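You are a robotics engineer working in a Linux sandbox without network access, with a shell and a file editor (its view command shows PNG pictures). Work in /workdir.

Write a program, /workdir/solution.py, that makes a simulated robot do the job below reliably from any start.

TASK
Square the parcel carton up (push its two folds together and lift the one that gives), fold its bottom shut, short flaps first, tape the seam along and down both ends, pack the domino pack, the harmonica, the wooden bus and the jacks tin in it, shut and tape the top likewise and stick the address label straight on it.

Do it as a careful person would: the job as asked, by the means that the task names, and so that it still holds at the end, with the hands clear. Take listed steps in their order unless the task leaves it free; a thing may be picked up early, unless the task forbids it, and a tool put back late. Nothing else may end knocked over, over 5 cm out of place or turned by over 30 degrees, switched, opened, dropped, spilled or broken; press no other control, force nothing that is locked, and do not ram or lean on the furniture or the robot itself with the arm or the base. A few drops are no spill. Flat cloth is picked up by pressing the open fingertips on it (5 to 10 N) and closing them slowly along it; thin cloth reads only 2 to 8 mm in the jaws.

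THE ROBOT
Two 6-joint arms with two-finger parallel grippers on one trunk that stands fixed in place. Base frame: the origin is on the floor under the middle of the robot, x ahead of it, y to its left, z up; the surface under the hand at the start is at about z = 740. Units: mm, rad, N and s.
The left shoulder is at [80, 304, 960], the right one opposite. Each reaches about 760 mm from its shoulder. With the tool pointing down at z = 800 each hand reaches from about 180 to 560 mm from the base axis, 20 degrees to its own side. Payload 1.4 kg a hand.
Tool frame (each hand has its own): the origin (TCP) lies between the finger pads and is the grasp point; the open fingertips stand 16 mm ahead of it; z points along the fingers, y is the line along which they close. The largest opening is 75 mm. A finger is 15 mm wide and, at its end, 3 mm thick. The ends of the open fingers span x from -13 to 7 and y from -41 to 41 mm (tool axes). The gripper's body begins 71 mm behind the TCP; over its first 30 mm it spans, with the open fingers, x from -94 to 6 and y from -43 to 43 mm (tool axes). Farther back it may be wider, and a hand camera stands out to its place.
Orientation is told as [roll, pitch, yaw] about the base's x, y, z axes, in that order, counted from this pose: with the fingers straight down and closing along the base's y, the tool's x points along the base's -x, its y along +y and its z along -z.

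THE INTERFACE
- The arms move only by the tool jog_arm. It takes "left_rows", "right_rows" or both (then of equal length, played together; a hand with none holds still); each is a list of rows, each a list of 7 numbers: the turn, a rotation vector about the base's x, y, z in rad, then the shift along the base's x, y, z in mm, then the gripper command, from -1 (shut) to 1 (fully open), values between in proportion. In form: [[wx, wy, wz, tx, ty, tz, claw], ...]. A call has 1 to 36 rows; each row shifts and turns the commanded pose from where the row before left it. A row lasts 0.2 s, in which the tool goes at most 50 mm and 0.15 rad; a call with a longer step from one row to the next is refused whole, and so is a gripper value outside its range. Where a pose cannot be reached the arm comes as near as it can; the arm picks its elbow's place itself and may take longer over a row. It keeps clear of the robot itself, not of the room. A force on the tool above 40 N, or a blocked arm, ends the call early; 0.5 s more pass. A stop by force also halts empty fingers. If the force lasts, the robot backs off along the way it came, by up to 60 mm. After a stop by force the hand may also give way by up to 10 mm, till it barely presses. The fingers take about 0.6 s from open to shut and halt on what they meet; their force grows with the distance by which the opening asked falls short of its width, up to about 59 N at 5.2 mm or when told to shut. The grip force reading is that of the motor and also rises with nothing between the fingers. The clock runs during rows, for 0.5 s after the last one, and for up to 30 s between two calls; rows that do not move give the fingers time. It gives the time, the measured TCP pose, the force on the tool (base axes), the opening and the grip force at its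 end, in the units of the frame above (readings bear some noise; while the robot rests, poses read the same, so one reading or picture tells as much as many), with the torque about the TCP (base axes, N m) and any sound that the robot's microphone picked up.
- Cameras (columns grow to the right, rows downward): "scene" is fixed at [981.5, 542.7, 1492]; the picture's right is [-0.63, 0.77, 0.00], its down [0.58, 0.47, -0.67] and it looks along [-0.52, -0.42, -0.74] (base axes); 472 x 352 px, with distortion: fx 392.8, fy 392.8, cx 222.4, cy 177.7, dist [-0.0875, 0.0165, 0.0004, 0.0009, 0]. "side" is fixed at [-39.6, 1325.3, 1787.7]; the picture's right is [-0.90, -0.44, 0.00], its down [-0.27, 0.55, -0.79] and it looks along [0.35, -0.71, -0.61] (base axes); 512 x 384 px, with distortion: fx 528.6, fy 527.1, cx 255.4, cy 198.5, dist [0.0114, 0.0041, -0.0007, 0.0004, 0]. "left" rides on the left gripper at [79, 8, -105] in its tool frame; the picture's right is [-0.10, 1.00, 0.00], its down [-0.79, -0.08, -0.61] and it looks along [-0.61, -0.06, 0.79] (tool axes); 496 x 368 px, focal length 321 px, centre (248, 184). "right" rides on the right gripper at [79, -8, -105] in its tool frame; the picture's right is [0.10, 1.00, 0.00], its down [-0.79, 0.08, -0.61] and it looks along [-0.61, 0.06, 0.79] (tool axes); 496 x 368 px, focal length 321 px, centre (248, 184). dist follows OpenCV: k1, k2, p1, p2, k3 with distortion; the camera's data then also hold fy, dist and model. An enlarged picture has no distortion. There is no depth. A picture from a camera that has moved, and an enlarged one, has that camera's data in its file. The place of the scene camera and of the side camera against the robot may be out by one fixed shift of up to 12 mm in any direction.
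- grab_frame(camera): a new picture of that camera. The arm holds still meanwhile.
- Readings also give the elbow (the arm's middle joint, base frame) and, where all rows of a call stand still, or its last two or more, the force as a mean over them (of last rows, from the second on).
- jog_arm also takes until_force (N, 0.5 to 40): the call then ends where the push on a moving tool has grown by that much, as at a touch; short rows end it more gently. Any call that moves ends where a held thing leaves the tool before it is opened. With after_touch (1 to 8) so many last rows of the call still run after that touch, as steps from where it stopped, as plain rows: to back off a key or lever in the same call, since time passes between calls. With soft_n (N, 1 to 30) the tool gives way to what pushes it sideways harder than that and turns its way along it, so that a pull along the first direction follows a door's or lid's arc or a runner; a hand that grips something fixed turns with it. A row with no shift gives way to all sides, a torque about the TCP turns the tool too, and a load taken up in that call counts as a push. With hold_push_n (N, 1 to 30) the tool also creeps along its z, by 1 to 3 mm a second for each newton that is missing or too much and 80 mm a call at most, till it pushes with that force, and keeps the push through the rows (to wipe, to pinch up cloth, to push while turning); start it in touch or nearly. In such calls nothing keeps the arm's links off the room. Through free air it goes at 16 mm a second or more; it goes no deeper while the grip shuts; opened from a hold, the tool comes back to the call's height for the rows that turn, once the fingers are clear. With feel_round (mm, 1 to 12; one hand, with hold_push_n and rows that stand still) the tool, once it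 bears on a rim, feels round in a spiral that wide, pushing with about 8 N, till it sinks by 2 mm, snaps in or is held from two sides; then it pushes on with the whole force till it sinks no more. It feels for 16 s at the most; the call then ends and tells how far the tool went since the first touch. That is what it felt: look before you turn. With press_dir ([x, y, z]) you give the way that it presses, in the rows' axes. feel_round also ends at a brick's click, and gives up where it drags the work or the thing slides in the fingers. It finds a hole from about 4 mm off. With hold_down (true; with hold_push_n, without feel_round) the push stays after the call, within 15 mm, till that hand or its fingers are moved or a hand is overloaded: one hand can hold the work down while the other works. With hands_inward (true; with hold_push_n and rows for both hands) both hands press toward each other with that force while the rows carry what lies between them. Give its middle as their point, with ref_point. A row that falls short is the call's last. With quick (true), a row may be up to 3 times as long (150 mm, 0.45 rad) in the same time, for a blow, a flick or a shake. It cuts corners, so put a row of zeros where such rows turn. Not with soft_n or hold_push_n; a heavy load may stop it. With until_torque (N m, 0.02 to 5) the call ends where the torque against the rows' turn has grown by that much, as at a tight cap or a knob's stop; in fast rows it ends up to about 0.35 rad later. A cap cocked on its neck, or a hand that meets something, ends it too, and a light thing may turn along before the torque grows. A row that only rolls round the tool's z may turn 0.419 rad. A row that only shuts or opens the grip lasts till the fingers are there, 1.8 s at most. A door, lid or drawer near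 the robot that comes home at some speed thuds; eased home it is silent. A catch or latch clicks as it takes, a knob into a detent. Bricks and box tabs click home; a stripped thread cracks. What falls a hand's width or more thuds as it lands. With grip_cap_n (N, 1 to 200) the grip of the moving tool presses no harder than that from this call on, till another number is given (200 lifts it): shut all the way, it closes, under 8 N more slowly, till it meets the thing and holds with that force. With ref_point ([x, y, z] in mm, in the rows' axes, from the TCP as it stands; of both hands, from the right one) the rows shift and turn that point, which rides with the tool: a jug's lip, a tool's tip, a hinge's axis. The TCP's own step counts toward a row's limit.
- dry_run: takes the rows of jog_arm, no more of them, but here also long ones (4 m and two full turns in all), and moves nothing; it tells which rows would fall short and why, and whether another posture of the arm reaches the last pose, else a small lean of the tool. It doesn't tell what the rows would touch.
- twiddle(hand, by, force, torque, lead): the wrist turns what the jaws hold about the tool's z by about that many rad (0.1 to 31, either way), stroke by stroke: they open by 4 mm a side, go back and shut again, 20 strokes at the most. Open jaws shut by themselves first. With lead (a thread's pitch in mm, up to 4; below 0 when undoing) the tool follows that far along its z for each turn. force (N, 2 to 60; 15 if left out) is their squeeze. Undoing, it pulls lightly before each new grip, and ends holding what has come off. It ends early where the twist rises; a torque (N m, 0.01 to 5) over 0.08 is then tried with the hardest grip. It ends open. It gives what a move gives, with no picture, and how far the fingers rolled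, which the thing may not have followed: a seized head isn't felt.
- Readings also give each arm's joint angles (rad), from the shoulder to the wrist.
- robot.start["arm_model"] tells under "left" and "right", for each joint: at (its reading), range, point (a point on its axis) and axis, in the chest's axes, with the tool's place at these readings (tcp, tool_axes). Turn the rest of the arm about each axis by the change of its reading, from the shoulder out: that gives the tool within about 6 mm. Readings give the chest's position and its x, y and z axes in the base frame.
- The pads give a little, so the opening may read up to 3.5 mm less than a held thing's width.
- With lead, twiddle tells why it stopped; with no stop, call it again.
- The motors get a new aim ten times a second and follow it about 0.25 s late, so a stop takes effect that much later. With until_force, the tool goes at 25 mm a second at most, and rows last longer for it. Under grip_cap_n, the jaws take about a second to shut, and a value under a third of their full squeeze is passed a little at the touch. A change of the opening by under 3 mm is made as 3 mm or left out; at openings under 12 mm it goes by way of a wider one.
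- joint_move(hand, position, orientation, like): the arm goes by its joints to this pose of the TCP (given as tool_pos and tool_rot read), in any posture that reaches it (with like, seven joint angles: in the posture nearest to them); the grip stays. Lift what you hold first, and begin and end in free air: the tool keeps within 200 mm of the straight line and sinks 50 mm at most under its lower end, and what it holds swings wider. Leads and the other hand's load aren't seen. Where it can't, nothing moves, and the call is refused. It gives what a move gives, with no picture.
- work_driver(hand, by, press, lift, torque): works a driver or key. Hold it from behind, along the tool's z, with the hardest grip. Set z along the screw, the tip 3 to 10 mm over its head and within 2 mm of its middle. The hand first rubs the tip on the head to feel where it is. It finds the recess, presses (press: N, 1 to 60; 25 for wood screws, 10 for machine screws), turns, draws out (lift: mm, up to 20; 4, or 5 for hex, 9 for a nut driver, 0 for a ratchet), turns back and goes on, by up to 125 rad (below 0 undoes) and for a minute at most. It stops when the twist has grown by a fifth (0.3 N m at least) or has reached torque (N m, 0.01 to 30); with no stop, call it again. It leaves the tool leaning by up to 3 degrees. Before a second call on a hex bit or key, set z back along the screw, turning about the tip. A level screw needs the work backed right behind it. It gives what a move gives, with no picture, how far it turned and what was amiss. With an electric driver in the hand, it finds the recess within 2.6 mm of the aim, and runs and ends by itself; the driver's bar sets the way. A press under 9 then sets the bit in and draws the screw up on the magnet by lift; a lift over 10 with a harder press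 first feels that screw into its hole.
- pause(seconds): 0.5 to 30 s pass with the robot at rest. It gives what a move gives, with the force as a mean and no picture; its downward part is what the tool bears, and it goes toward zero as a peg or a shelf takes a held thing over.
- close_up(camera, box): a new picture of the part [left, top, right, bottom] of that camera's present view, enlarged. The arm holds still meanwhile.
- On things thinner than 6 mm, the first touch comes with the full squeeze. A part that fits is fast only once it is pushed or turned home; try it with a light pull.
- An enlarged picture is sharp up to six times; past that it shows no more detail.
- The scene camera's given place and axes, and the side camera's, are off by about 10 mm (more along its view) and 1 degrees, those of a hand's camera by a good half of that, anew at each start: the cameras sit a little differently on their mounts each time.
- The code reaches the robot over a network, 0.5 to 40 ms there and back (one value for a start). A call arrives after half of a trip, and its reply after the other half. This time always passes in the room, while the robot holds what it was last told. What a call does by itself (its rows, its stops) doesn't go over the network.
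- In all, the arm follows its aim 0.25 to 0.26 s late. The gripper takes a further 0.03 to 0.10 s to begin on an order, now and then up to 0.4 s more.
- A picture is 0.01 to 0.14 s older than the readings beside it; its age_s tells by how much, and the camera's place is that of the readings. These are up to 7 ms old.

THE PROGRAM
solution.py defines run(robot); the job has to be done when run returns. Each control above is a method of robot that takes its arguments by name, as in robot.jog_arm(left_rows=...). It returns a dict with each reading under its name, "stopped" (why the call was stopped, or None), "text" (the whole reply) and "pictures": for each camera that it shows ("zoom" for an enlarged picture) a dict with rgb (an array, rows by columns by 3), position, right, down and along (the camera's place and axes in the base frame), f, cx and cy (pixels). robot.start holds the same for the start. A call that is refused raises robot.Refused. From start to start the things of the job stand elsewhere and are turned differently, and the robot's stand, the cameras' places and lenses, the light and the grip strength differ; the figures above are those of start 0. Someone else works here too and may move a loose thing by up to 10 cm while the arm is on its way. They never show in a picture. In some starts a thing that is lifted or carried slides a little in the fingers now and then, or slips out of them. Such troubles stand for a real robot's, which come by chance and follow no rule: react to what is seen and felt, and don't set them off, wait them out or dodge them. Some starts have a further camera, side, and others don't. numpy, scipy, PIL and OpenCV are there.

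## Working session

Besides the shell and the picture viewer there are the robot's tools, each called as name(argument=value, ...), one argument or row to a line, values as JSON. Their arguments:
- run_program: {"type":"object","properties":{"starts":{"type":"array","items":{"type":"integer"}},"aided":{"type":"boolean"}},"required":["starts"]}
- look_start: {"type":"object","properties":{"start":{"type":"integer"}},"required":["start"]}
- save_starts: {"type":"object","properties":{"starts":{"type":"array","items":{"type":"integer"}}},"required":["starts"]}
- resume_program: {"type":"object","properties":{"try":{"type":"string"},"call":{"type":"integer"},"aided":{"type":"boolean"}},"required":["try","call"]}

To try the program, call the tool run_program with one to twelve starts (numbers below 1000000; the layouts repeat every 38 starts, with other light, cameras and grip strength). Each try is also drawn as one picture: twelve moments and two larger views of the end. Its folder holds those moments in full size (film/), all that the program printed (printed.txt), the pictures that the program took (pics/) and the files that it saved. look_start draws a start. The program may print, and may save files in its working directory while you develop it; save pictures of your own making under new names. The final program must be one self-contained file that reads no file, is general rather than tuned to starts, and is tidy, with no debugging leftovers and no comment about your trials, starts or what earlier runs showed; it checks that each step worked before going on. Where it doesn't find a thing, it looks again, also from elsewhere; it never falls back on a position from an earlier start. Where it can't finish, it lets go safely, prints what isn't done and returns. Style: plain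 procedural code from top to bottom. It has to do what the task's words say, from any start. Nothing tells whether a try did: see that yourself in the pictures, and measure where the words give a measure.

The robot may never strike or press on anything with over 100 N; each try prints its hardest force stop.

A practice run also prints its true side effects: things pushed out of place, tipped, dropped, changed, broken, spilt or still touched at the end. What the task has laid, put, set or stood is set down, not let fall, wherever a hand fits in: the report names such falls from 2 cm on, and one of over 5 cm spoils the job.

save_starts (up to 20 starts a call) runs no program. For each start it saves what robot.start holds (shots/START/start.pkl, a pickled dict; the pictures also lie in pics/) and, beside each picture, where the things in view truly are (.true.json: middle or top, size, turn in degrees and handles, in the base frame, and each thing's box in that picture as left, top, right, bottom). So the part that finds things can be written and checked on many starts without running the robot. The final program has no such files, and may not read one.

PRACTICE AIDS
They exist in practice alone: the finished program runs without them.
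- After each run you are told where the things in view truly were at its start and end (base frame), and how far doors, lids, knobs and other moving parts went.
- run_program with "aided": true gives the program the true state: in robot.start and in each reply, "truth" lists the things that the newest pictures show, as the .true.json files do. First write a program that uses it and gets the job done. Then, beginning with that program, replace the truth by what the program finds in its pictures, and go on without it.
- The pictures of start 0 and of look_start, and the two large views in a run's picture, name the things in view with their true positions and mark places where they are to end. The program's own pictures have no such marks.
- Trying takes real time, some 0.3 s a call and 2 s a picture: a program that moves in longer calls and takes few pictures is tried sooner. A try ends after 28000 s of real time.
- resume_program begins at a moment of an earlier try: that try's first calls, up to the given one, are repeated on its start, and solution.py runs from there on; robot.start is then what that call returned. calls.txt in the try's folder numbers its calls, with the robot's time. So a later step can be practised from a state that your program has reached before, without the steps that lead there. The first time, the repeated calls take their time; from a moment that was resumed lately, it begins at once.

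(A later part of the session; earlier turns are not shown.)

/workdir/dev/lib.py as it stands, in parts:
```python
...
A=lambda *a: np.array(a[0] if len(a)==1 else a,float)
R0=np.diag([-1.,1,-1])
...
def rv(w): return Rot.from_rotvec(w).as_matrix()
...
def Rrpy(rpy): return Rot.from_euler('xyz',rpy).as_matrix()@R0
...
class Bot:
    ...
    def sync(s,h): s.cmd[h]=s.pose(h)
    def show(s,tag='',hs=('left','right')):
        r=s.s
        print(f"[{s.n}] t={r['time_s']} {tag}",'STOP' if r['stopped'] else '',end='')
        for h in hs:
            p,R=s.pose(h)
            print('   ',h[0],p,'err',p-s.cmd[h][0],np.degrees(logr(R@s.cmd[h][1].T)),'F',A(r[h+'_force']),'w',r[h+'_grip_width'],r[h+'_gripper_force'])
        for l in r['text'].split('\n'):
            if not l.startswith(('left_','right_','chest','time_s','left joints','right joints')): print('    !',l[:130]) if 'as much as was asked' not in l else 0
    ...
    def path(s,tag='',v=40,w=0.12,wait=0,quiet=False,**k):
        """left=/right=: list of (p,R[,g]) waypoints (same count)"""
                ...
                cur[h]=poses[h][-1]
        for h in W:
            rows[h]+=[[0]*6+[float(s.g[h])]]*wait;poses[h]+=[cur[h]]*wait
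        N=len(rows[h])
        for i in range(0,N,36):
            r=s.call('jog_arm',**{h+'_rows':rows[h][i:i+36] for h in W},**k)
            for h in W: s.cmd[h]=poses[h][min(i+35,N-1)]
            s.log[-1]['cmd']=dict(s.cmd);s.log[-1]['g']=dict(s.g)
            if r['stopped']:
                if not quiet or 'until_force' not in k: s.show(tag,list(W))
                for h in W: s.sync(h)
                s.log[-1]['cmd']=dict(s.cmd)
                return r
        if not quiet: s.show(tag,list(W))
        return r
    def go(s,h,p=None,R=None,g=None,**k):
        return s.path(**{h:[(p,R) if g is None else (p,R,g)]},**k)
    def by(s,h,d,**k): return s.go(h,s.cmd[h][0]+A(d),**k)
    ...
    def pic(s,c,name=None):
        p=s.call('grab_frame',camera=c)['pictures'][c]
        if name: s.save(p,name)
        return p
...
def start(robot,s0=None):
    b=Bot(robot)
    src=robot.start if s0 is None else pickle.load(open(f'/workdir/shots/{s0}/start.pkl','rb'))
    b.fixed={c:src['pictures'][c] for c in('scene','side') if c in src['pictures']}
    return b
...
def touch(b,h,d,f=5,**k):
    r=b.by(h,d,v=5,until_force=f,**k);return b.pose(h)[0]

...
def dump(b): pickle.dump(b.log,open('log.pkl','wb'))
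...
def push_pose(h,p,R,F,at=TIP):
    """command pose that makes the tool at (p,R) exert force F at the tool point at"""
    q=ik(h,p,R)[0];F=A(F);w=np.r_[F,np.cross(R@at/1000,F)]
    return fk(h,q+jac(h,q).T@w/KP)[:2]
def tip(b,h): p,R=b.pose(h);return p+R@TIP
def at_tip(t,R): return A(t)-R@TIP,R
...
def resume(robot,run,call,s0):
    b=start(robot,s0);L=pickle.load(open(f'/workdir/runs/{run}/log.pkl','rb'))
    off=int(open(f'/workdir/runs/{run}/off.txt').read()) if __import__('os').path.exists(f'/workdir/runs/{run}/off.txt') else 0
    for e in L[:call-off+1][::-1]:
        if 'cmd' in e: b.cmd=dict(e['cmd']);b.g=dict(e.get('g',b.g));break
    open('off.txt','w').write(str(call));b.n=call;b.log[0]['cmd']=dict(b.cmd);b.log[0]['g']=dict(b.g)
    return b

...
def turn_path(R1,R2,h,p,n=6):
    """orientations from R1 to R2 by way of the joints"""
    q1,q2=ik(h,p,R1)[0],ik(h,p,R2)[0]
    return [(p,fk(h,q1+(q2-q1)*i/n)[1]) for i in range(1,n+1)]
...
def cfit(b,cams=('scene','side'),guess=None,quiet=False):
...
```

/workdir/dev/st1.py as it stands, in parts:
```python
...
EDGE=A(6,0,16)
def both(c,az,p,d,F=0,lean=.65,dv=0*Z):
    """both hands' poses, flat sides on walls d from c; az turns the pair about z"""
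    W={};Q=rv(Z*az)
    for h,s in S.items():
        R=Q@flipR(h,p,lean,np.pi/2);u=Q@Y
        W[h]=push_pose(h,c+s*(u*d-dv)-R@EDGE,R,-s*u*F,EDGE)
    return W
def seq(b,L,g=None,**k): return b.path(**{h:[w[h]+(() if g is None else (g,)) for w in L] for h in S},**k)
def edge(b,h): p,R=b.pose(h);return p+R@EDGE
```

View /workdir/v/a.png

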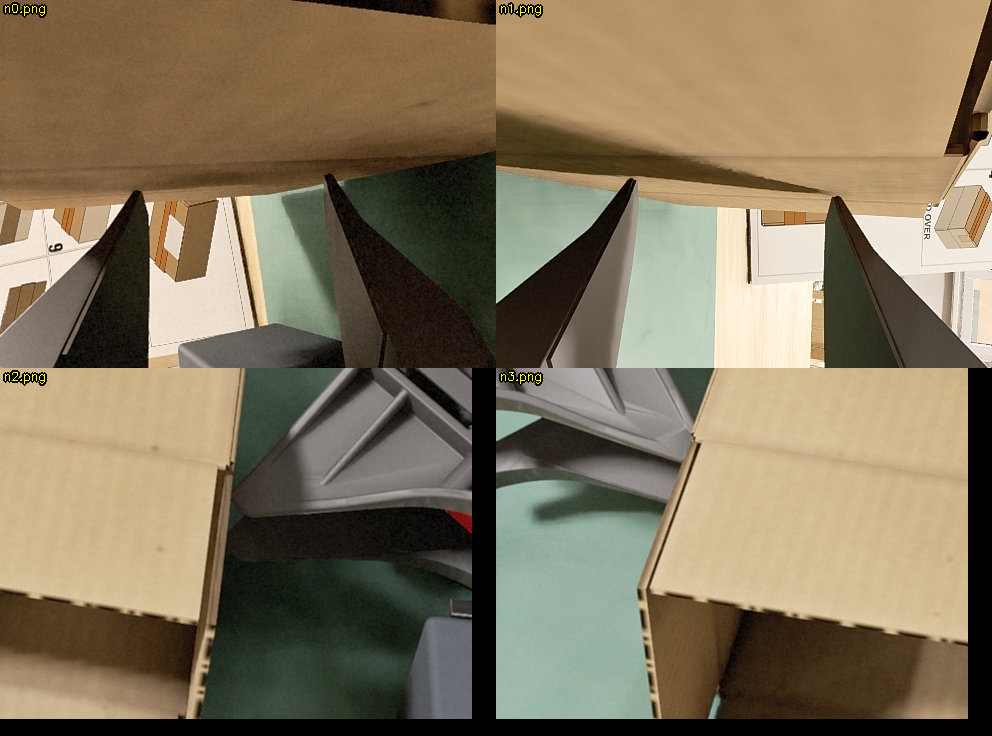

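```bash
cd /workdir; cat > solution.py <<'E'
import sys;sys.path.insert(0,'/workdir/dev')
from st1 import *
def run(robot):
    b=start(robot);h='right'
    c=A(b.truth['parcel carton']['centre'])
    for name,P in(('board',A(c[0]-150,c[1]-200,749)),('card',A(c[0]-10,c[1]-100,760))):
      for g in(.5,-1):
        for pit in(-.5,0,.3):
            R=Rrpy([0,pit,0])
            b.go(h,*at_tip(P+[0,0,25],R),g=g,wait=3,quiet=True)
            p=touch(b,h,[0,0,-40],quiet=True)
            b.go(h,*push_pose(h,p-[0,0,3],R,[0,0,-12]),quiet=True)
            o=[]
            for d in(40,-40):
                b.by(h,[0,d,0],v=8,wait=2,quiet=True);o.append(A(b.s['right_mean force']))
            b.pic('scene')
            print(name,g,pit,*o,b.truth['parcel carton']['centre'])
            b.by(h,[0,0,40],quiet=True)
E
```

```text
(no output)
```

run_program(
  starts=[30],
  aided=true,
)

```text
start 30: the program crashed; ended at 70 s after 53 calls; force stops 0; side effects: none; picture: runs/035_start30/film.png
truly, at the start (base frame, mm): parcel carton middle [455.0, 105.0, 751.0], turned -90.0 degrees; domino pack middle [321.0, 433.0, 763.0], turned -67.0 degrees; parcel carton inside top [415.0, 105.0, 827.0], turned -90.0 degrees; harmonica middle [335.0, 315.0, 759.0], turned -93.0 degrees; wooden bus middle [419.0, -409.0, 764.0], turned 57.0 degrees; jacks tin middle [406.0, 328.0, 763.0], turned -79.0 degrees; address label middle [523.0, 340.0, 824.0], turned -90.0 degrees; parcel carton back bottom flap middle [371.0, -45.0, 760.0], turned to 0.0 degrees (shut 90.0, open 0.0); parcel carton right bottom flap middle [375.0, -80.0, 753.0], turned to -0.0 degrees (shut 90.0, open 0.0); parcel carton front bottom flap middle [371.0, 105.0, 751.0],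 turned to 0.0 degrees (shut 90.0, open 0.0); parcel carton back wall middle [455.0, -45.0, 760.0], turned to 178.0 degrees (shut 90.0, open 0.0); parcel carton left bottom flap middle [375.0, 140.0, 757.0], turned to 0.0 degrees (shut 90.0, open 0.0); parcel carton right wall middle [455.0, -80.0, 753.0], turned to 2.0 degrees (shut 90.0, open 0.0); packing board middle [455.0, 30.0, 744.0], turned -90.0 degrees; parcel carton left wall middle [455.0, 140.0, 757.0], turned to 2.0 degrees (shut 90.0, open 0.0); parcel carton back top flap middle [539.0, -45.0, 760.0], turned to 0.0 degrees (shut 90.0, open 0.0)
truly, at the end (base frame, mm): parcel carton middle [455.0, 105.0, 751.0], turned -90.0 degrees; domino pack middle [321.0, 433.0, 763.0], turned -67.0 degrees; parcel carton inside top [415.0, 105.0, 827.0], turned -90.0 degrees; harmonica middle [335.0, 315.0, 759.0], turned -93.0 degrees; wooden bus middle [419.0, -409.0, 764.0], turned 57.0 degrees; jacks tin middle [406.0, 328.0, 763.0], turned -79.0 degrees; address label middle [523.0, 340.0, 824.0], turned -90.0 degrees; packing board middle [455.0, 30.0, 744.0], turned -90.0 degrees; parcel carton back wall middle [455.0, -45.0, 760.0], turned to 178.0 degrees (shut 90.0, open 0.0); parcel carton back bottom flap middle [371.0, -45.0, 760.0], turned to 0.0 degrees (shut 90.0, open 0.0); parcel carton right wall middle [455.0, -80.0, 753.0], turned to 2.0 degrees (shut 90.0, open 0.0); parcel carton front bottom flap middle [371.0, 105.0, 751.0], turned to 0.0 degrees (shut 90.0, open 0.0); parcel carton back top flap middle [539.0, -45.0, 760.0], turned to 0.0 degrees (shut 90.0, open 0.0); parcel carton right bottom flap middle [375.0, -80.0, 753.0], turned to -0.0 degrees (shut 90.0, open 0.0); parcel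 carton left wall middle [455.0, 140.0, 757.0], turned to 2.0 degrees (shut 90.0, open 0.0); parcel carton left bottom flap middle [375.0, 140.0, 757.0], turned to 0.0 degrees (shut 90.0, open 0.0)
truly, parts that move: parcel carton back bottom flap turns from 90 (shut) to 0 (open) degrees: 0 at the start, 0 to 0 on the way, 0 at the end; parcel carton right bottom flap turns from 90 (shut) to 0 (open) degrees: -0 at the start, -0 to -0 on the way, -0 at the end; parcel carton front bottom flap turns from 90 (shut) to 0 (open) degrees: 0 at the start, 0 to 0 on the way, 0 at the end; parcel carton back wall turns from 90 (shut) to 0 (open) degrees: 178 at the start, 178 to 178 on the way, 178 at the end; parcel carton left bottom flap turns from 90 (shut) to 0 (open) degrees: 0 at the start, 0 to 0 on the way, 0 at the end; parcel carton right wall turns from 90 (shut) to 0 (open) degrees: 2 at the start, 2 to 2 on the way, 2 at the end; parcel carton left wall turns from 90 (shut) to 0 (open) degrees: 2 at the start, 2 to 2 on the way, 2 at the end; parcel carton back top flap turns from 90 (shut) to 0 (open) degrees: 0 at the start, 0 to 0 on the way, 0 at the end
board 0.5 -0.5 [-0.5 -2.1  0. ] [1.4 1.7 0.1] [455.0, 105.0, 751.0]
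board 0.5 0 [-1.4 -1.6  0.3] [ 1.7  1.3 -0.4] [455.0, 105.0, 751.0]
board 0.5 0.3 [-2.1 -1.9  0.3] [ 2.2  1.6 -0.6] [455.0, 105.0, 751.0]
board -1 -0.5 [-0.9 -1.5 -0. ] [ 0.7  1.3 -0.3] [455.0, 105.0, 751.0]
board -1 0 [-1.5 -1.5  0.1] [ 1.8  1.7 -0.4] [455.0, 105.0, 751.0]
board -1 0.3 [-2.3 -1.9  0.2] [ 2.1  1.9 -0.4] [455.0, 105.0, 751.0]
card 0.5 -0.5 [-2.5 -2.9 -0.1] [ 2.3  2.4 -0.2] [455.0, 105.0, 751.0]
   UNREACH right [445.   5. 801.] [0.62, 1.3, 0.47, 1.37, 1.57, 0.62] -0.02
   UNREACH right [442.6  44.3 803.5] [0.69, 1.41, 0.24, 1.49, 1.6, 0.69] -0.4
Traceback (most recent call last):
  File "solution.py", line 15, in run
    b.by(h,[0,d,0],v=8,wait=2,quiet=True);o.append(A(b.s['right_mean force']))
                                                     ~~~^^^^^^^^^^^^^^^^^^^^
KeyError: 'right_mean force'
```

```bash
cd /workdir; cat runs/035_start30/calls.txt | head -8; cat > solution.py <<'E'
import sys;sys.path.insert(0,'/workdir/dev')
from st1 import *
def run(robot):
    b=start(robot);h='right'
    c=A(b.truth['parcel carton']['centre'])
    for name,P in(('board',A(c[0]-150,c[1]-200,749)),('card',A(c[0]-70,c[1]-170,762))):
      for g in(.5,-1):
        for pit in(-.5,0):
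            R=Rrpy([0,pit,0])
            b.go(h,*at_tip(P+[0,0,25],R),g=g,wait=3,quiet=True)
            b.go(h,*push_pose(h,*at_tip(P-[0,0,3],R),[0,0,-12]),v=5,wait=2,quiet=True)
            o=[tip(b,h),A(b.s['right_mean force'])]
            for d in(40,-40):
                b.by(h,[0,d,0],v=8,wait=2,quiet=True);o.append(A(b.s['right_mean force']))
            b.pic('scene')
            print(name,g,pit,*o,b.truth['parcel carton']['centre'])
            b.by(h,[0,0,40],quiet=True)
E
```

```text
1 1.5 s jog_arm
2 2.2 s jog_arm
3 3.2 s jog_arm
4 5.1 s jog_arm
5 7.0 s jog_arm
6 7.0 s grab_frame
7 7.7 s jog_arm
8 9.6 s jog_arm
```

run_program(
  starts=[30],
  aided=true,
)

```text
start 30: the program crashed; ended at 2 s after 2 calls; force stops 0; side effects: none; picture: runs/036_start30/film.png
truly, at the start (base frame, mm): parcel carton middle [455.0, 105.0, 751.0], turned -90.0 degrees; domino pack middle [321.0, 433.0, 763.0], turned -67.0 degrees; parcel carton inside top [415.0, 105.0, 827.0], turned -90.0 degrees; harmonica middle [335.0, 315.0, 759.0], turned -93.0 degrees; wooden bus middle [419.0, -409.0, 764.0], turned 57.0 degrees; jacks tin middle [406.0, 328.0, 763.0], turned -79.0 degrees; address label middle [523.0, 340.0, 824.0], turned -90.0 degrees; parcel carton back bottom flap middle [371.0, -45.0, 760.0], turned to 0.0 degrees (shut 90.0, open 0.0); parcel carton right bottom flap middle [375.0, -80.0, 753.0], turned to -0.0 degrees (shut 90.0, open 0.0); parcel carton front bottom flap middle [371.0, 105.0, 751.0], turned to 0.0 degrees (shut 90.0, open 0.0); parcel carton back wall middle [455.0, -45.0, 760.0], turned to 178.0 degrees (shut 90.0, open 0.0); parcel carton left bottom flap middle [375.0, 140.0, 757.0], turned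 to 0.0 degrees (shut 90.0, open 0.0); parcel carton right wall middle [455.0, -80.0, 753.0], turned to 2.0 degrees (shut 90.0, open 0.0); packing board middle [455.0, 30.0, 744.0], turned -90.0 degrees; parcel carton left wall middle [455.0, 140.0, 757.0], turned to 2.0 degrees (shut 90.0, open 0.0); parcel carton back top flap middle [539.0, -45.0, 760.0], turned to 0.0 degrees (shut 90.0, open 0.0)
truly, at the end (base frame, mm): parcel carton middle [455.0, 105.0, 751.0], turned -90.0 degrees; domino pack middle [321.0, 433.0, 763.0], turned -67.0 degrees; parcel carton inside top [415.0, 105.0, 827.0], turned -90.0 degrees; harmonica middle [335.0, 315.0, 759.0], turned -93.0 degrees; wooden bus middle [419.0, -409.0, 764.0], turned 57.0 degrees; jacks tin middle [406.0, 328.0, 763.0], turned -79.0 degrees; address label middle [523.0, 340.0, 824.0], turned -90.0 degrees; parcel carton right bottom flap middle [375.0, -80.0, 753.0], turned to -0.0 degrees (shut 90.0, open 0.0); parcel carton back bottom flap middle [371.0, -45.0, 760.0], turned to 0.0 degrees (shut 90.0, open 0.0); parcel carton right wall middle [455.0, -80.0, 753.0], turned to 2.0 degrees (shut 90.0, open 0.0); parcel carton back wall middle [455.0, -45.0, 760.0], turned to 178.0 degrees (shut 90.0, open 0.0); packing board middle [455.0, 30.0, 744.0], turned -90.0 degrees; parcel carton front bottom flap middle [371.0, 105.0, 751.0], turned to 0.0 degrees (shut 90.0, open 0.0); parcel carton left bottom flap middle [375.0, 140.0, 757.0], turned to 0.0 degrees (shut 90.0, open 0.0); parcel carton right top flap middle [535.0, -80.0, 753.0], turned to -0.0 degrees (shut 90.0, open 0.0); parcel carton back top flap middle [539.0, -45.0, 760.0], turned to 0.0 degrees (shut 90.0, open 0.0)
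truly, parts that move: parcel carton back bottom flap turns from 90 (shut) to 0 (open) degrees: 0 at the start, 0 to 0 on the way, 0 at the end; parcel carton right bottom flap turns from 90 (shut) to 0 (open) degrees: -0 at the start, -0 to -0 on the way, -0 at the end; parcel carton front bottom flap turns from 90 (shut) to 0 (open) degrees: 0 at the start, 0 to 0 on the way, 0 at the end; parcel carton back wall turns from 90 (shut) to 0 (open) degrees: 178 at the start, 178 to 178 on the way, 178 at the end; parcel carton left bottom flap turns from 90 (shut) to 0 (open) degrees: 0 at the start, 0 to 0 on the way, 0 at the end; parcel carton right wall turns from 90 (shut) to 0 (open) degrees: 2 at the start, 2 to 2 on the way, 2 at the end; parcel carton left wall turns from 90 (shut) to 0 (open) degrees: 2 at the start, 2 to 2 on the way, 2 at the end; parcel carton back top flap turns from 90 (shut) to 0 (open) degrees: 0 at the start, 0 to 0 on the way, 0 at the end
Traceback (most recent call last):
  File "solution.py", line 12, in run
    o=[tip(b,h),A(b.s['right_mean force'])]
                  ~~~^^^^^^^^^^^^^^^^^^^^
KeyError: 'right_mean force'
```

```bash
cd /workdir; cat > solution.py <<'E'
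import sys;sys.path.insert(0,'/workdir/dev')
from st1 import *
def run(robot):
    b=start(robot);h='right'
    c=A(b.truth['parcel carton']['centre'])
    P=A(c[0]-150,c[1]-200,749);R=Rrpy([0,-.5,0])
    b.go(h,*at_tip(P+[0,0,25],R),g=.5,wait=3);print(b.s['text'][:600])
    for name,P in(('board',A(c[0]-30,c[1]-300,749)),('card',A(c[0]-50,c[1]-170,762))):
      for g in(.0,-1):
        for pit in(-.5,0):
            R=Rrpy([0,pit,np.pi/2*0]);b.sync(h)
            b.go(h,*at_tip(P+[-110*(name=='board'),-0,95],R),g=g,wait=3,quiet=True)
            Q=P+[-110*(name=='board'),0,0]
            b.go(h,*at_tip(Q+[0,0,15],R),quiet=True)
            b.go(h,*push_pose(h,*at_tip(Q-[0,0,3],R),[0,0,-12]),v=5,wait=2,quiet=True)
            o=[tip(b,h),A(b.s['right_force'])]
            for d in(30,-30):
                b.by(h,[0,d,0],v=8,wait=2,quiet=True);o.append(A(b.s['right_force']))
            b.pic('scene')
            print(name,g,pit,*o,b.truth['parcel carton']['centre'])
            b.by(h,[0,0,40],quiet=True)
E
```

```text
(no output)
```

run_program(
  starts=[30],
  aided=true,
)

```text
start 30: the program ran to its end; ended at 73 s after 57 calls; force stops 0; side effects: none; picture: runs/037_start30/film.png
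truly, at the start (base frame, mm): parcel carton middle [455.0, 105.0, 751.0], turned -90.0 degrees; domino pack middle [321.0, 433.0, 763.0], turned -67.0 degrees; parcel carton inside top [415.0, 105.0, 827.0], turned -90.0 degrees; harmonica middle [335.0, 315.0, 759.0], turned -93.0 degrees; wooden bus middle [419.0, -409.0, 764.0], turned 57.0 degrees; jacks tin middle [406.0, 328.0, 763.0], turned -79.0 degrees; address label middle [523.0, 340.0, 824.0], turned -90.0 degrees; parcel carton back bottom flap middle [371.0, -45.0, 760.0], turned to 0.0 degrees (shut 90.0, open 0.0); parcel carton right bottom flap middle [375.0, -80.0, 753.0], turned to -0.0 degrees (shut 90.0, open 0.0); parcel carton front bottom flap middle [371.0, 105.0, 751.0], turned to 0.0 degrees (shut 90.0, open 0.0); parcel carton back wall middle [455.0, -45.0, 760.0], turned to 178.0 degrees (shut 90.0, open 0.0); parcel carton left bottom flap middle [375.0, 140.0, 757.0], turned to 0.0 degrees (shut 90.0, open 0.0); parcel carton right wall middle [455.0, -80.0, 753.0], turned to 2.0 degrees (shut 90.0, open 0.0); packing board middle [455.0, 30.0, 744.0], turned -90.0 degrees; parcel carton left wall middle [455.0, 140.0, 757.0], turned to 2.0 degrees (shut 90.0, open 0.0); parcel carton back top flap middle [539.0, -45.0, 760.0], turned to 0.0 degrees (shut 90.0, open 0.0)
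truly, at the end (base frame, mm): parcel carton middle [456.0, 105.0, 751.0], turned -91.0 degrees; domino pack middle [321.0, 433.0, 763.0], turned -68.0 degrees; parcel carton inside top [417.0, 106.0, 827.0], turned -91.0 degrees; harmonica middle [335.0, 315.0, 759.0], turned -93.0 degrees; wooden bus middle [419.0, -409.0, 764.0], turned 57.0 degrees; jacks tin middle [406.0, 328.0, 763.0], turned -79.0 degrees; address label middle [523.0, 340.0, 824.0], turned -90.0 degrees; parcel carton back bottom flap middle [370.0, -44.0, 760.0], turned to 0.4 degrees (shut 90.0, open 0.0); parcel carton right bottom flap middle [374.0, -79.0, 753.0], turned to 0.0 degrees (shut 90.0, open 0.0); parcel carton back wall middle [454.0, -45.0, 760.0], turned to 178.0 degrees (shut 90.0, open 0.0); parcel carton right wall middle [454.0, -80.0, 753.0], turned to 2.0 degrees (shut 90.0, open 0.0); packing board middle [455.0, 30.0, 744.0], turned -90.0 degrees; parcel carton right top flap middle [534.0, -81.0, 753.0], turned to 0.0 degrees (shut 90.0, open 0.0); parcel carton back top flap middle [538.0, -46.0, 760.0], turned to 0.0 degrees (shut 90.0, open 0.0); parcel carton front bottom flap middle [373.0, 106.0, 751.0], turned to 0.0 degrees (shut 90.0, open 0.0); parcel carton left bottom flap middle [377.0, 141.0, 757.0], turned to 0.0 degrees (shut 90.0, open 0.0)
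truly, parts that move: parcel carton back bottom flap turns from 90 (shut) to 0 (open) degrees: 0 at the start, 0 to 0.5 on the way, 0.4 at the end; parcel carton right bottom flap turns from 90 (shut) to 0 (open) degrees: -0 at the start, -0 to -0 on the way, 0 at the end; parcel carton front bottom flap turns from 90 (shut) to 0 (open) degrees: 0 at the start, 0 to 0 on the way, 0 at the end; parcel carton back wall turns from 90 (shut) to 0 (open) degrees: 178 at the start, 178 to 178 on the way, 178 at the end; parcel carton left bottom flap turns from 90 (shut) to 0 (open) degrees: 0 at the start, 0 to 0 on the way, 0 at the end; parcel carton right wall turns from 90 (shut) to 0 (open) degrees: 2 at the start, 2 to 2 on the way, 2 at the end; parcel carton left wall turns from 90 (shut) to 0 (open) degrees: 2 at the start, 2 to 2 on the way, 2 at the end; parcel carton back top flap turns from 90 (shut) to 0 (open) degrees: 0 at the start, 0 to 0 on the way, 0 at the end
[1] t=1.5      r [296.7 -89.  802.3] err [-0.6  6.  14.3] [ 0.2  2.1 -0.2] F [0.6 0.1 1.8] w 55.9 0.1
    ! right hand out of reach, approached as far as the arm can: row 5 (row 5: the arm would meet the robot's body; short by 13.0 mm and
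time_s: 1.5
left_tool_pos: [275.6, 285.2, 1000.5]
left_tool_rot: [0.009, -0.002, -0.004]
left_force: [-1.1, 0.4, 0.3]
left_ft_torque: [0.0, -0.02, 0.04]
left_grip_width: 75.1
left_gripper_force: 0.0
left_joint angles: [0.063, -0.045, 0.0, 1.789, 1.396, 1.58, 0.059]
left_elbow: [68.0, 299.1, 1224.1]
right_tool_pos: [296.7, -89.0, 802.3]
right_tool_rot: [0.003, -0.464, -0.005]
right_force: [0.6, 0.1, 1.8]
right_ft_torque: [0.02, 0.04, 0.0]
right_grip_width: 55.9
right_gripper_force: 0.1
right_joint angles: [0.806, 0.251, 0.0, 2.327, 0.23, 1.899, 0.756]
right_elbow: [119.0, -237.9, 1215.9]
right 
board 0.0 -0.5 [ 313.6 -197.8  789.6] [ 0.6 -0.7  0.9] [-0.9 -0.8 -0.1] [ 0.6  0.9 -1. ] [455.0, 105.0, 751.0]
board 0.0 0 [ 316.9 -195.6  747.5] [ 2.1  1.4 25.2] [  2.7 -10.9  29.6] [ 1.8  2.4 24.5] [455.0, 105.0, 751.0]
board -1 -0.5 [ 314.6 -197.   788.3] [-0.5  0.5  1.2] [-1.  -1.3  0.7] [ 1.   0.3 -0.5] [455.0, 105.0, 751.0]
board -1 0 [ 314.4 -196.9  747. ] [ 1.3 -0.2 26.9] [ 2.3 -9.  27.2] [ 2.4 -0.7 27.8] [455.0, 105.0, 751.0]
card 0.0 -0.5 [390.6 -75.3 755.6] [-5.4 -3.1 25.6] [-5.5 -9.7 29.7] [-5.4 -3.  26.3] [456.0, 105.0, 755.0]
card 0.0 0 [403.6 -65.1 757.7] [-1.5 -2.5 18.3] [ 1.9 -9.5 21.5] [ 2.5 -1.4 19.7] [456.0, 105.0, 755.0]
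card -1 -0.5 [392.1 -74.3 755.2] [-5.4 -1.6 22.8] [-5.4 -7.6 25.7] [-4.4 -0.4 24.2] [457.0, 105.0, 755.0]
card -1 0 [407.  -67.1 757.8] [-1.5 -1.4 15.8] [ 0.4 -8.5 18.4] [ 1.8 -0.3 18.2] [456.0, 105.0, 755.0]
```

```bash
cd /workdir
cat > solution.py <<'E'
import sys;sys.path.insert(0,'/workdir/dev')
from st1 import *
def run(robot):
    b=start(robot)
    c=A(b.truth['parcel carton']['centre'])
    for h,name,Q in(('right','back wall',A(c[0]+10,c[1]-170,760)),('left','left wall',A(c[0]+10,c[1]+20,758))):
      for g,rpy in((.5,(0,-.95,0)),(-1,(0,-.95,0)),(.5,(0,-.4,0))):
            R=Rrpy(rpy);b.sync(h)
            b.go(h,*at_tip(Q+[0,0,95],R),g=g,wait=3,quiet=True)
            b.go(h,*at_tip(Q+[0,0,15],R),quiet=True)
            b.go(h,*push_pose(h,*at_tip(Q+[0,0,1],R),[0,0,-8]),v=5,wait=2,quiet=True)
            o=[tip(b,h),A(b.s[h+'_force'])]
            for d in(40,-40):
                b.by(h,[0,d,0],v=8,wait=2,quiet=True);o.append(A(b.s[h+'_force']))
            b.pic('scene')
            print(name,g,rpy,*o,b.truth['parcel carton']['centre'])
            b.by(h,[0,0,80],quiet=True)
      b.by(h,[-80,-200 if h=='right' else 100,80],quiet=True)
E
```

```text
(no output)
```

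run_program(
  starts=[30],
  aided=true,
)

```text
start 30: the program ran to its end; ended at 65 s after 44 calls; force stops 0; side effects: none; picture: runs/038_start30/film.png
truly, at the start (base frame, mm): parcel carton middle [455.0, 105.0, 751.0], turned -90.0 degrees; domino pack middle [321.0, 433.0, 763.0], turned -67.0 degrees; parcel carton inside top [415.0, 105.0, 827.0], turned -90.0 degrees; harmonica middle [335.0, 315.0, 759.0], turned -93.0 degrees; wooden bus middle [419.0, -409.0, 764.0], turned 57.0 degrees; jacks tin middle [406.0, 328.0, 763.0], turned -79.0 degrees; address label middle [523.0, 340.0, 824.0], turned -90.0 degrees; parcel carton back bottom flap middle [371.0, -45.0, 760.0], turned to 0.0 degrees (shut 90.0, open 0.0); parcel carton right bottom flap middle [375.0, -80.0, 753.0], turned to -0.0 degrees (shut 90.0, open 0.0); parcel carton front bottom flap middle [371.0, 105.0, 751.0], turned to 0.0 degrees (shut 90.0, open 0.0); parcel carton back wall middle [455.0, -45.0, 760.0], turned to 178.0 degrees (shut 90.0, open 0.0); parcel carton left bottom flap middle [375.0, 140.0, 757.0], turned to 0.0 degrees (shut 90.0, open 0.0); parcel carton right wall middle [455.0, -80.0, 753.0], turned to 2.0 degrees (shut 90.0, open 0.0); packing board middle [455.0, 30.0, 744.0], turned -90.0 degrees; parcel carton left wall middle [455.0, 140.0, 757.0], turned to 2.0 degrees (shut 90.0, open 0.0); parcel carton back top flap middle [539.0, -45.0, 760.0], turned to 0.0 degrees (shut 90.0, open 0.0)
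truly, at the end (base frame, mm): parcel carton middle [460.0, 125.0, 751.0], turned -90.0 degrees; domino pack middle [321.0, 433.0, 763.0], turned -68.0 degrees; parcel carton inside top [421.0, 124.0, 827.0], turned -90.0 degrees; harmonica middle [335.0, 315.0, 759.0], turned -93.0 degrees; wooden bus middle [419.0, -409.0, 764.0], turned 57.0 degrees; jacks tin middle [406.0, 328.0, 763.0], turned -79.0 degrees; address label middle [523.0, 340.0, 824.0], turned -90.0 degrees; red tape gun middle [439.0, -271.0, 778.0], turned 2.0 degrees; parcel carton left bottom flap middle [380.0, 159.0, 757.0], turned to 0.0 degrees (shut 90.0, open 0.0); parcel carton front bottom flap middle [376.0, 124.0, 751.0], turned to 0.0 degrees (shut 90.0, open 0.0); parcel carton left wall middle [460.0, 160.0, 757.0], turned to 2.0 degrees (shut 90.0, open 0.0); parcel carton left top flap middle [540.0, 160.0, 757.0], turned to 0.0 degrees (shut 90.0, open 0.0); label feeder middle [556.0, 340.0, 786.0], turned -90.0 degrees; parcel carton front top flap middle [544.0, 125.0, 751.0], turned to 0.0 degrees (shut 90.0, open 0.0); parcel carton right bottom flap middle [382.0, -61.0, 753.0], turned to 0.0 degrees (shut 90.0, open 0.0); packing board middle [455.0, 30.0, 744.0], turned -90.0 degrees
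truly, parts that move: parcel carton back bottom flap turns from 90 (shut) to 0 (open) degrees: 0 at the start, 0 to 0 on the way, 0 at the end; parcel carton right bottom flap turns from 90 (shut) to 0 (open) degrees: -0 at the start, -0 to -0 on the way, 0 at the end; parcel carton front bottom flap turns from 90 (shut) to 0 (open) degrees: 0 at the start, 0 to 0 on the way, 0 at the end; parcel carton back wall turns from 90 (shut) to 0 (open) degrees: 178 at the start, 178 to 178 on the way, 178 at the end; parcel carton left bottom flap turns from 90 (shut) to 0 (open) degrees: 0 at the start, 0 to 0 on the way, 0 at the end; parcel carton right wall turns from 90 (shut) to 0 (open) degrees: 2 at the start, 2 to 2 on the way, 2 at the end; parcel carton left wall turns from 90 (shut) to 0 (open) degrees: 2 at the start, 2 to 2 on the way, 2 at the end; parcel carton back top flap turns from 90 (shut) to 0 (open) degrees: 0 at the start, 0 to 0 on the way, 0 at the end
back wall 0.5 (0, -0.95, 0) [460.1 -69.2 754.1] [-1.  -0.4  9.1] [-0.3 -1.7  8.4] [0.4 0.6 7.5] [455.0, 105.0, 755.0]
back wall -1 (0, -0.95, 0) [459.5 -67.9 754.4] [-0.9 -1.1  8.7] [-0.5 -1.   9. ] [1.7 0.7 8. ] [455.0, 105.0, 755.0]
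back wall 0.5 (0, -0.4, 0) [453.  -69.7 757. ] [-1.7 -1.4 11. ] [ -3.  -10.4  17.9] [-0.8  0.1 11.1] [456.0, 108.0, 755.0]
left wall 0.5 (0, -0.95, 0) [466.9 121.9 762. ] [-0.9 -0.1 11.8] [ 0.5 -0.3  9.4] [-0.9  1.5 10.8] [456.0, 108.0, 751.0]
left wall -1 (0, -0.95, 0) [465.6 122.6 760. ] [-0.4  0.3 12.3] [-0.2 -0.7  9.8] [-0.4  0.5 11. ] [456.0, 108.0, 751.0]
left wall 0.5 (0, -0.4, 0) [455.4 124.8 760.4] [-2.9  2.3 18.5] [-0.6 -5.4 14.1] [-4.1  6.9 24.7] [462.0, 126.0, 751.0]
```

```bash
cd /workdir; cat > solution.py <<'E'
import sys;sys.path.insert(0,'/workdir/dev')
from st1 import *
def run(robot):
    b=start(robot);h='right'
    c=A(b.truth['parcel carton']['centre']);Q=A(c[0]-20,c[1]-160,759)
    for name,g,roll,angs in(('+x',.3,np.pi/2,(.5,.6,.7,.8)),('y',-1,0,(.5,.65,.8,.95)),('-x',.3,-np.pi/2,(.4,.55,.7))):
        for a in angs:
            R=rv(X*a)@rv(Z*-roll)@R0;b.sync(h)
            if a==angs[0]:
                b.go(h,*at_tip(Q+[0,0,115],b.cmd[h][1]),g=g,quiet=True);b.path(right=turn_path(b.cmd[h][1],R,h,at_tip(Q+[0,0,115],R)[0]),quiet=True)
            b.go(h,*at_tip(Q+[0,0,25],R),quiet=True)
            b.go(h,*push_pose(h,*at_tip(Q+[0,0,1],R),[0,0,-7]),v=8,wait=1,quiet=True)
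            o=[tip(b,h),A(b.s[h+'_force'])]
            for d in(25,-50):
                b.by(h,[d,0,0],v=8,wait=1,quiet=True);o.append(A(b.s[h+'_force']))
            b.pic('scene')
            print(name,a,*o,b.truth['parcel carton']['centre'])
            b.by(h,[25,0,30],quiet=True)
E
```

```text
(no output)
```

run_program(
  starts=[30],
  aided=true,
)

```text
start 30: the program ran to its end; ended at 95 s after 72 calls; force stops 0; side effects: none; picture: runs/039_start30/film.png
truly, at the start (base frame, mm): parcel carton middle [455.0, 105.0, 751.0], turned -90.0 degrees; domino pack middle [321.0, 433.0, 763.0], turned -67.0 degrees; parcel carton inside top [415.0, 105.0, 827.0], turned -90.0 degrees; harmonica middle [335.0, 315.0, 759.0], turned -93.0 degrees; wooden bus middle [419.0, -409.0, 764.0], turned 57.0 degrees; jacks tin middle [406.0, 328.0, 763.0], turned -79.0 degrees; address label middle [523.0, 340.0, 824.0], turned -90.0 degrees; parcel carton back bottom flap middle [371.0, -45.0, 760.0], turned to 0.0 degrees (shut 90.0, open 0.0); parcel carton right bottom flap middle [375.0, -80.0, 753.0], turned to -0.0 degrees (shut 90.0, open 0.0); parcel carton front bottom flap middle [371.0, 105.0, 751.0], turned to 0.0 degrees (shut 90.0, open 0.0); parcel carton back wall middle [455.0, -45.0, 760.0], turned to 178.0 degrees (shut 90.0, open 0.0); parcel carton left bottom flap middle [375.0, 140.0, 757.0], turned to 0.0 degrees (shut 90.0, open 0.0); parcel carton right wall middle [455.0, -80.0, 753.0], turned to 2.0 degrees (shut 90.0, open 0.0); packing board middle [455.0, 30.0, 744.0], turned -90.0 degrees; parcel carton left wall middle [455.0, 140.0, 757.0], turned to 2.0 degrees (shut 90.0, open 0.0); parcel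 carton back top flap middle [539.0, -45.0, 760.0], turned to 0.0 degrees (shut 90.0, open 0.0)
truly, at the end (base frame, mm): parcel carton middle [545.0, 37.0, 751.0], turned -148.0 degrees; domino pack middle [321.0, 433.0, 763.0], turned -67.0 degrees; parcel carton inside top [524.0, 70.0, 827.0], turned -148.0 degrees; harmonica middle [335.0, 315.0, 759.0], turned -93.0 degrees; wooden bus middle [419.0, -409.0, 764.0], turned 57.0 degrees; jacks tin middle [406.0, 328.0, 763.0], turned -79.0 degrees; address label middle [523.0, 340.0, 824.0], turned -90.0 degrees; parcel carton back wall middle [419.0, -44.0, 760.0], turned to 178.0 degrees (shut 90.0, open 0.0); parcel carton right wall middle [389.0, -63.0, 753.0], turned to 2.0 degrees (shut 90.0, open 0.0); parcel carton back top flap middle [464.0, -114.0, 760.0], turned to 0.2 degrees (shut 90.0, open 0.0); parcel carton right top flap middle [432.0, -130.0, 753.0], turned to 0.2 degrees (shut 90.0, open 0.0); parcel carton back bottom flap middle [374.0, 27.0, 760.0], turned to 0.3 degrees (shut 90.0, open 0.0); parcel carton right bottom flap middle [346.0, 5.0, 753.0], turned to 0.1 degrees (shut 90.0, open 0.0); packing board middle [455.0, 30.0, 744.0], turned -90.0 degrees; parcel carton front top flap middle [590.0, -34.0, 751.0], turned to 0.2 degrees (shut 90.0, open 0.0); parcel carton front bottom flap middle [500.0, 108.0, 751.0], turned to 0.0 degrees (shut 90.0, open 0.0)
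truly, parts that move: parcel carton back bottom flap turns from 90 (shut) to 0 (open) degrees: 0 at the start, 0 to 0.3 on the way, 0.3 at the end; parcel carton right bottom flap turns from 90 (shut) to 0 (open) degrees: -0 at the start, -0 to 0.1 on the way, 0.1 at the end; parcel carton front bottom flap turns from 90 (shut) to 0 (open) degrees: 0 at the start, 0 to 0.1 on the way, 0 at the end; parcel carton back wall turns from 90 (shut) to 0 (open) degrees: 178 at the start, 178 to 178 on the way, 178 at the end; parcel carton left bottom flap turns from 90 (shut) to 0 (open) degrees: 0 at the start, 0 to 0 on the way, 0 at the end; parcel carton right wall turns from 90 (shut) to 0 (open) degrees: 2 at the start, 2 to 2 on the way, 2 at the end; parcel carton left wall turns from 90 (shut) to 0 (open) degrees: 2 at the start, 2 to 2 on the way, 2 at the end; parcel carton back top flap turns from 90 (shut) to 0 (open) degrees: 0 at the start, 0 to 0.4 on the way, 0.2 at the end
+x 0.5 [428.1 -61.5 756.2] [-3.  -6.9 13.9] [-5.8 -1.7  8.5] [ 4.7 -0.2  6.2] [469.0, 103.0, 755.0]
+x 0.6 [430.9 -63.1 756.6] [ 0.  -7.3 13.9] [-6.5 -2.2 11.2] [4.3 0.6 7.6] [488.0, 96.0, 755.0]
+x 0.7 [430.7 -61.9 756.9] [-1.7 -6.6 13.3] [-5.9 -1.1  9.4] [5.4 0.2 7.1] [497.0, 93.0, 755.0]
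+x 0.8 [430.9 -62.9 758.5] [-12.   -5.2  29.1] [-10.7  -2.7  21.9] [11.4 -1.2 16.4] [498.0, 100.0, 751.0]
y 0.5 [433.1 -62.3 755.9] [-1.6 -3.5 10.5] [-5.4 -1.3  8. ] [ 4.6 -1.5  7.3] [507.0, 94.0, 755.0]
y 0.65 [434.6 -63.5 755.7] [ 0.4 -2.4 11.4] [-6.  -2.2  9.5] [ 5.  -1.1  8.3] [515.0, 94.0, 755.0]
y 0.8 [432.9 -61.4 755.5] [-0.2 -3.4 10.5] [-5.1 -1.9  7.3] [3.7 0.5 7.6] [543.0, 65.0, 755.0]
y 0.95 [435.7 -60.7 755.9] [ 1.9 -3.3  8.3] [-4.5 -0.6  7.3] [3.6 1.2 5.7] [550.0, 47.0, 755.0]
-x 0.4 [428.2 -62.7 757.7] [-0.2 -0.7 10.4] [-8.3 -1.4 15.7] [ 5.5 -2.2  8.6] [550.0, 48.0, 755.0]
-x 0.55 [425.7 -62.  757.8] [-3.2 -2.7 14.9] [-8.2 -4.1 21.2] [ 6.  -2.2 10.5] [549.0, 43.0, 755.0]
-x 0.7 [426.3 -62.  757.9] [-3.8 -6.2 19.5] [-10.2  -8.6  24.4] [ 3.7 -4.5 12.7] [547.0, 41.0, 755.0]
```

```bash
cd /workdir
sed -i 's/F=0,lean=.65/F=0,lean=.93/' dev/st1.py
python3 - <<'E'
s=open('/workdir/dev/lib.py').read()
s=s.replace("""            if r['stopped']:
                if not quiet""","""            if quiet and not r['stopped'] and 'out of reach' in r['text']: s.show(tag+' SHORT',list(W))
            if r['stopped']:
                if not quiet""")
open('/workdir/dev/lib.py','w').write(s)
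E
cat > solution.py <<'E'
import sys;sys.path.insert(0,'/workdir/dev')
from st1 import *
def run(robot):
    b=resume(robot,'032_start30',14,30)
    c,R,th=cfit(b);u=R[:,0];az=np.arctan2(u[1],u[0])-np.pi/2
    p0=-1.1;c[2]=832;c[0]-=8
    seq(b,[both(c+[0,0,130],az,p0,175),both(c+[0,0,10],az,p0,150),both(c,az,p0,130)],g=.5,quiet=True);cfit(b)
    seq(b,[both(c,az,p0,116)],v=3,wait=1,quiet=True);cfit(b)
    seq(b,[both(c,az,p0,112,7)],v=3,wait=2);print(edge(b,'left'),edge(b,'right'));cfit(b)
    c2=A(410,10,905)
    seq(b,[both(c+[0,0,60],az,p0,112,7)],v=15);cfit(b)
    for f in(.33,.67,1):
        seq(b,[both(c2,0,p0+f*np.pi/2,112,7)],v=15,w=.06,quiet=True);cfit(b)
    seq(b,[both(c2-[0,0,27],0,p0+np.pi/2,112,7)],v=8);cfit(b)
    seq(b,[both(c2-[0,0,27],0,p0+np.pi/2,150)],v=8,quiet=True);cfit(b)
    dump(b)
E
```

```text
(no output)
```

resume_program(
  try="032_start30",
  call=14,
  aided=true,
)

```text
start 30: the program ran to its end; ended at 62 s after 29 calls; force stops 2, the hardest at 47 N; side effects: none; picture: runs/040_start30/film.png
truly, at the start (base frame, mm): parcel carton middle [455.0, 105.0, 751.0], turned -90.0 degrees; domino pack middle [321.0, 433.0, 763.0], turned -67.0 degrees; parcel carton inside top [415.0, 105.0, 827.0], turned -90.0 degrees; harmonica middle [335.0, 315.0, 759.0], turned -93.0 degrees; wooden bus middle [419.0, -409.0, 764.0], turned 57.0 degrees; jacks tin middle [406.0, 328.0, 763.0], turned -79.0 degrees; address label middle [523.0, 340.0, 824.0], turned -90.0 degrees; parcel carton back bottom flap middle [371.0, -45.0, 760.0], turned to 0.0 degrees (shut 90.0, open 0.0); parcel carton right bottom flap middle [375.0, -80.0, 753.0], turned to -0.0 degrees (shut 90.0, open 0.0); parcel carton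 front bottom flap middle [371.0, 105.0, 751.0], turned to 0.0 degrees (shut 90.0, open 0.0); parcel carton back wall middle [455.0, -45.0, 760.0], turned to 178.0 degrees (shut 90.0, open 0.0); parcel carton left bottom flap middle [375.0, 140.0, 757.0], turned to 0.0 degrees (shut 90.0, open 0.0); parcel carton right wall middle [455.0, -80.0, 753.0], turned to 2.0 degrees (shut 90.0, open 0.0); packing board middle [455.0, 30.0, 744.0], turned -90.0 degrees; parcel carton left wall middle [455.0, 140.0, 757.0], turned to 2.0 degrees (shut 90.0, open 0.0); parcel carton back top flap middle [539.0, -45.0, 760.0], turned to 0.0 degrees (shut 90.0, open 0.0)
truly, at the end (base frame, mm): parcel carton middle [465.0, 66.0, 751.0], turned -77.0 degrees; domino pack middle [321.0, 433.0, 763.0], turned -68.0 degrees; harmonica middle [335.0, 315.0, 759.0], turned -93.0 degrees; wooden bus middle [419.0, -409.0, 764.0], turned 57.0 degrees; jacks tin middle [406.0, 328.0, 763.0], turned -79.0 degrees; address label middle [524.0, 340.0, 824.0], turned -90.0 degrees; parcel carton left wall middle [447.0, 143.0, 821.0], turned to 64.4 degrees (shut 90.0, open 0.0); parcel carton left bottom flap middle [369.0, 125.0, 821.0], turned to 1.4 degrees (shut 90.0, open 0.0); parcel carton right bottom flap middle [418.0, -91.0, 820.0], turned to 1.4 degrees (shut 90.0, open 0.0); parcel carton left top flap middle [525.0, 161.0, 821.0], turned to 0.0 degrees (shut 90.0, open 0.0); parcel carton right wall middle [497.0, -74.0, 820.0], turned to 64.4 degrees (shut 90.0, open 0.0); parcel carton back bottom flap middle [397.0, -16.0, 890.0], turned to -0.5 degrees (shut 90.0, open 0.0); red tape gun middle [439.0, -271.0, 778.0], turned 2.0 degrees; parcel carton front bottom flap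 middle [383.0, 47.0, 751.0], turned to 0.0 degrees (shut 90.0, open 0.0); parcel carton back wall middle [479.0, 3.0, 890.0], turned to 115.6 degrees (shut 90.0, open 0.0); packing board middle [455.0, 30.0, 744.0], turned -90.0 degrees
truly, parts that move: parcel carton back bottom flap turns from 90 (shut) to 0 (open) degrees: 0 at the start, -0.5 to 0 on the way, -0.5 at the end; parcel carton right bottom flap turns from 90 (shut) to 0 (open) degrees: -0 at the start, -0 to 3.6 on the way, 1.4 at the end; parcel carton front bottom flap turns from 90 (shut) to 0 (open) degrees: 0 at the start, 0 to 0 on the way, 0 at the end; parcel carton back wall turns from 90 (shut) to 0 (open) degrees: 178 at the start, 98.8 to 178 on the way, 115.6 at the end; parcel carton left bottom flap turns from 90 (shut) to 0 (open) degrees: 0 at the start, 0 to 1.5 on the way, 1.4 at the end; parcel carton right wall turns from 90 (shut) to 0 (open) degrees: 2 at the start, 2 to 81.2 on the way, 64.4 at the end; parcel carton left wall turns from 90 (shut) to 0 (open) degrees: 2 at the start, 2 to 81.2 on the way, 64.4 at the end; parcel carton back top flap turns from 90 (shut) to 0 (open) degrees: 0 at the start, 0 to 0 on the way, 0 at the end
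 [ -0.9 -23.3  25.2] [-0.5  0.4 -0.1] F [ 0.1  0.2 -0.9] w 55.9 0.0
    ! stops so far: 1, the hardest at 46 N
    ! stopped in row 30 (left hand): the force on the tool passed its limit at 46 N (the readings are from after the stop); the commande
  CARTON [463.7  89.1 825.7] u [  5. 100.   0.] w [100.  -5.   0.] th 77.1 e1 Kb=-0 lb=0 lt=0 rb=2 rt=-0
[20] t=44.9  STOP    l [468.3 245.8 875.7] err [ 9.9 24.2 41.5] [  1.9 -15.   -2.4] F [-1.3  0.8  2.7] w 54.8 0.2
    r [443.5 -55.6 841.2] err [ -0.9 -12.7   7. ] [-0.3  0.5  0.4] F [ 0.   0.  -0.7] w 55.9 0.1
    ! stops so far: 2, the hardest at 47 N
    ! stopped in row 18 (left hand): the force on the tool passed its limit at 47 N (the readings are from after the stop); the commande
  CARTON [463.8  89.1 825.7] u [  6. 100.   0.] w [100.  -6.   0.] th 77.1 e1 Kb=-0 lb=0 lt=0 rb=2 rt=-0
[23] t=50.1  STOP    l [475.6 227.5 867. ] err [24.8 16.8 30.1] [  6.8 -22.1   0.3] F [0.7 1.4 6.4] w 55.9 0.2
    r [438.  -32.2 839.6] err [ 0.4 -0.5  0.1] [-0.3 -0.1 -0.4] F [ 0.2 -1.  -0.1] w 55.9 0.0
    ! stops so far: 3, the hardest at 47 N
    ! stopped in row 21 (left hand): the arm was blocked (hand on something outside); the commanded pose is now the measured one
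[479.2 211.  864.5] [442.5 -15.8 837.7]
  CARTON [464.3 101.6 826.8] u [  7. 100.   0.] w [100.  -7.  -0.] th 81.2 e1 Kb=-0 Kt=0 lb=0 lt=0 rb=1 rt=-0
[26] t=51.4      l [458.7 216.6 886.5] err [  7.7   5.9 -10.5] [ 2.4 -0.4  2. ] F [-0.7  8.8  3.2] w 55.9 0.1
    r [444.7 -35.4 900.2] err [ 7.3 -3.7  0.9] [ 0.1 -0.1 -2.2] F [ 0.4 -5.9 -1.2] w 56.2 0.3
    ! stops so far: 3, the hardest at 47 N
  CARTON [453.7  90.6 865.5] u [ -1.  98. -19.] w [ 98.  -2. -17.] th 75.2 e1 Kb=-0 Kt=0 lb=0 lt=0 rb=1 rt=-0
  CARTON [467.2  40.6 850.6] u [-22.  95. -24.] w [97. 23.  0.] th 59.2 e2 Kb=-0 Kt=0 fb=0 lb=2 lt=0 rb=2
  CARTON [466.5  38.7 845.3] u [-21.  96. -19.] w [98. 21.  0.] th 60.9 e1 Kb=-0 Kt=0 fb=0 lb=2 lt=0 rb=2
  CARTON [470.4  35.1 845.7] u [-23.  95. -21.] w [97. 24.  0.] th 55.6 e2 Kb=-0 Kt=0 fb=0 lb=2 lt=0 rb=3
[38] t=59.8      l [409.  129.  886.6] err [-4.5 -3.5 -1.4] [-1.1  4.6  1.8] F [-0.8  0.5  2. ] w 56.2 0.0
    r [ 411.5 -114.3  887.9] err [-1.9 -1.8 -0.2] [-1.   0.2 -0. ] F [-0.5 -1.2  0.2] w 56.2 0.5
    ! stops so far: 3, the hardest at 47 N
  CARTON [472.   31.5 836.8] u [-22.  96. -17.] w [97. 22.  1.] th 50.8 e2 Kb=-0 fb=0 lb=2 lt=0 rb=4
  CARTON [471.7  34.5 820.5] u [-22.  98.   0.] w [98. 22.  0.] th 64.4 e1 Kb=-0 fb=0 lb=1 lt=0 rb=1
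```

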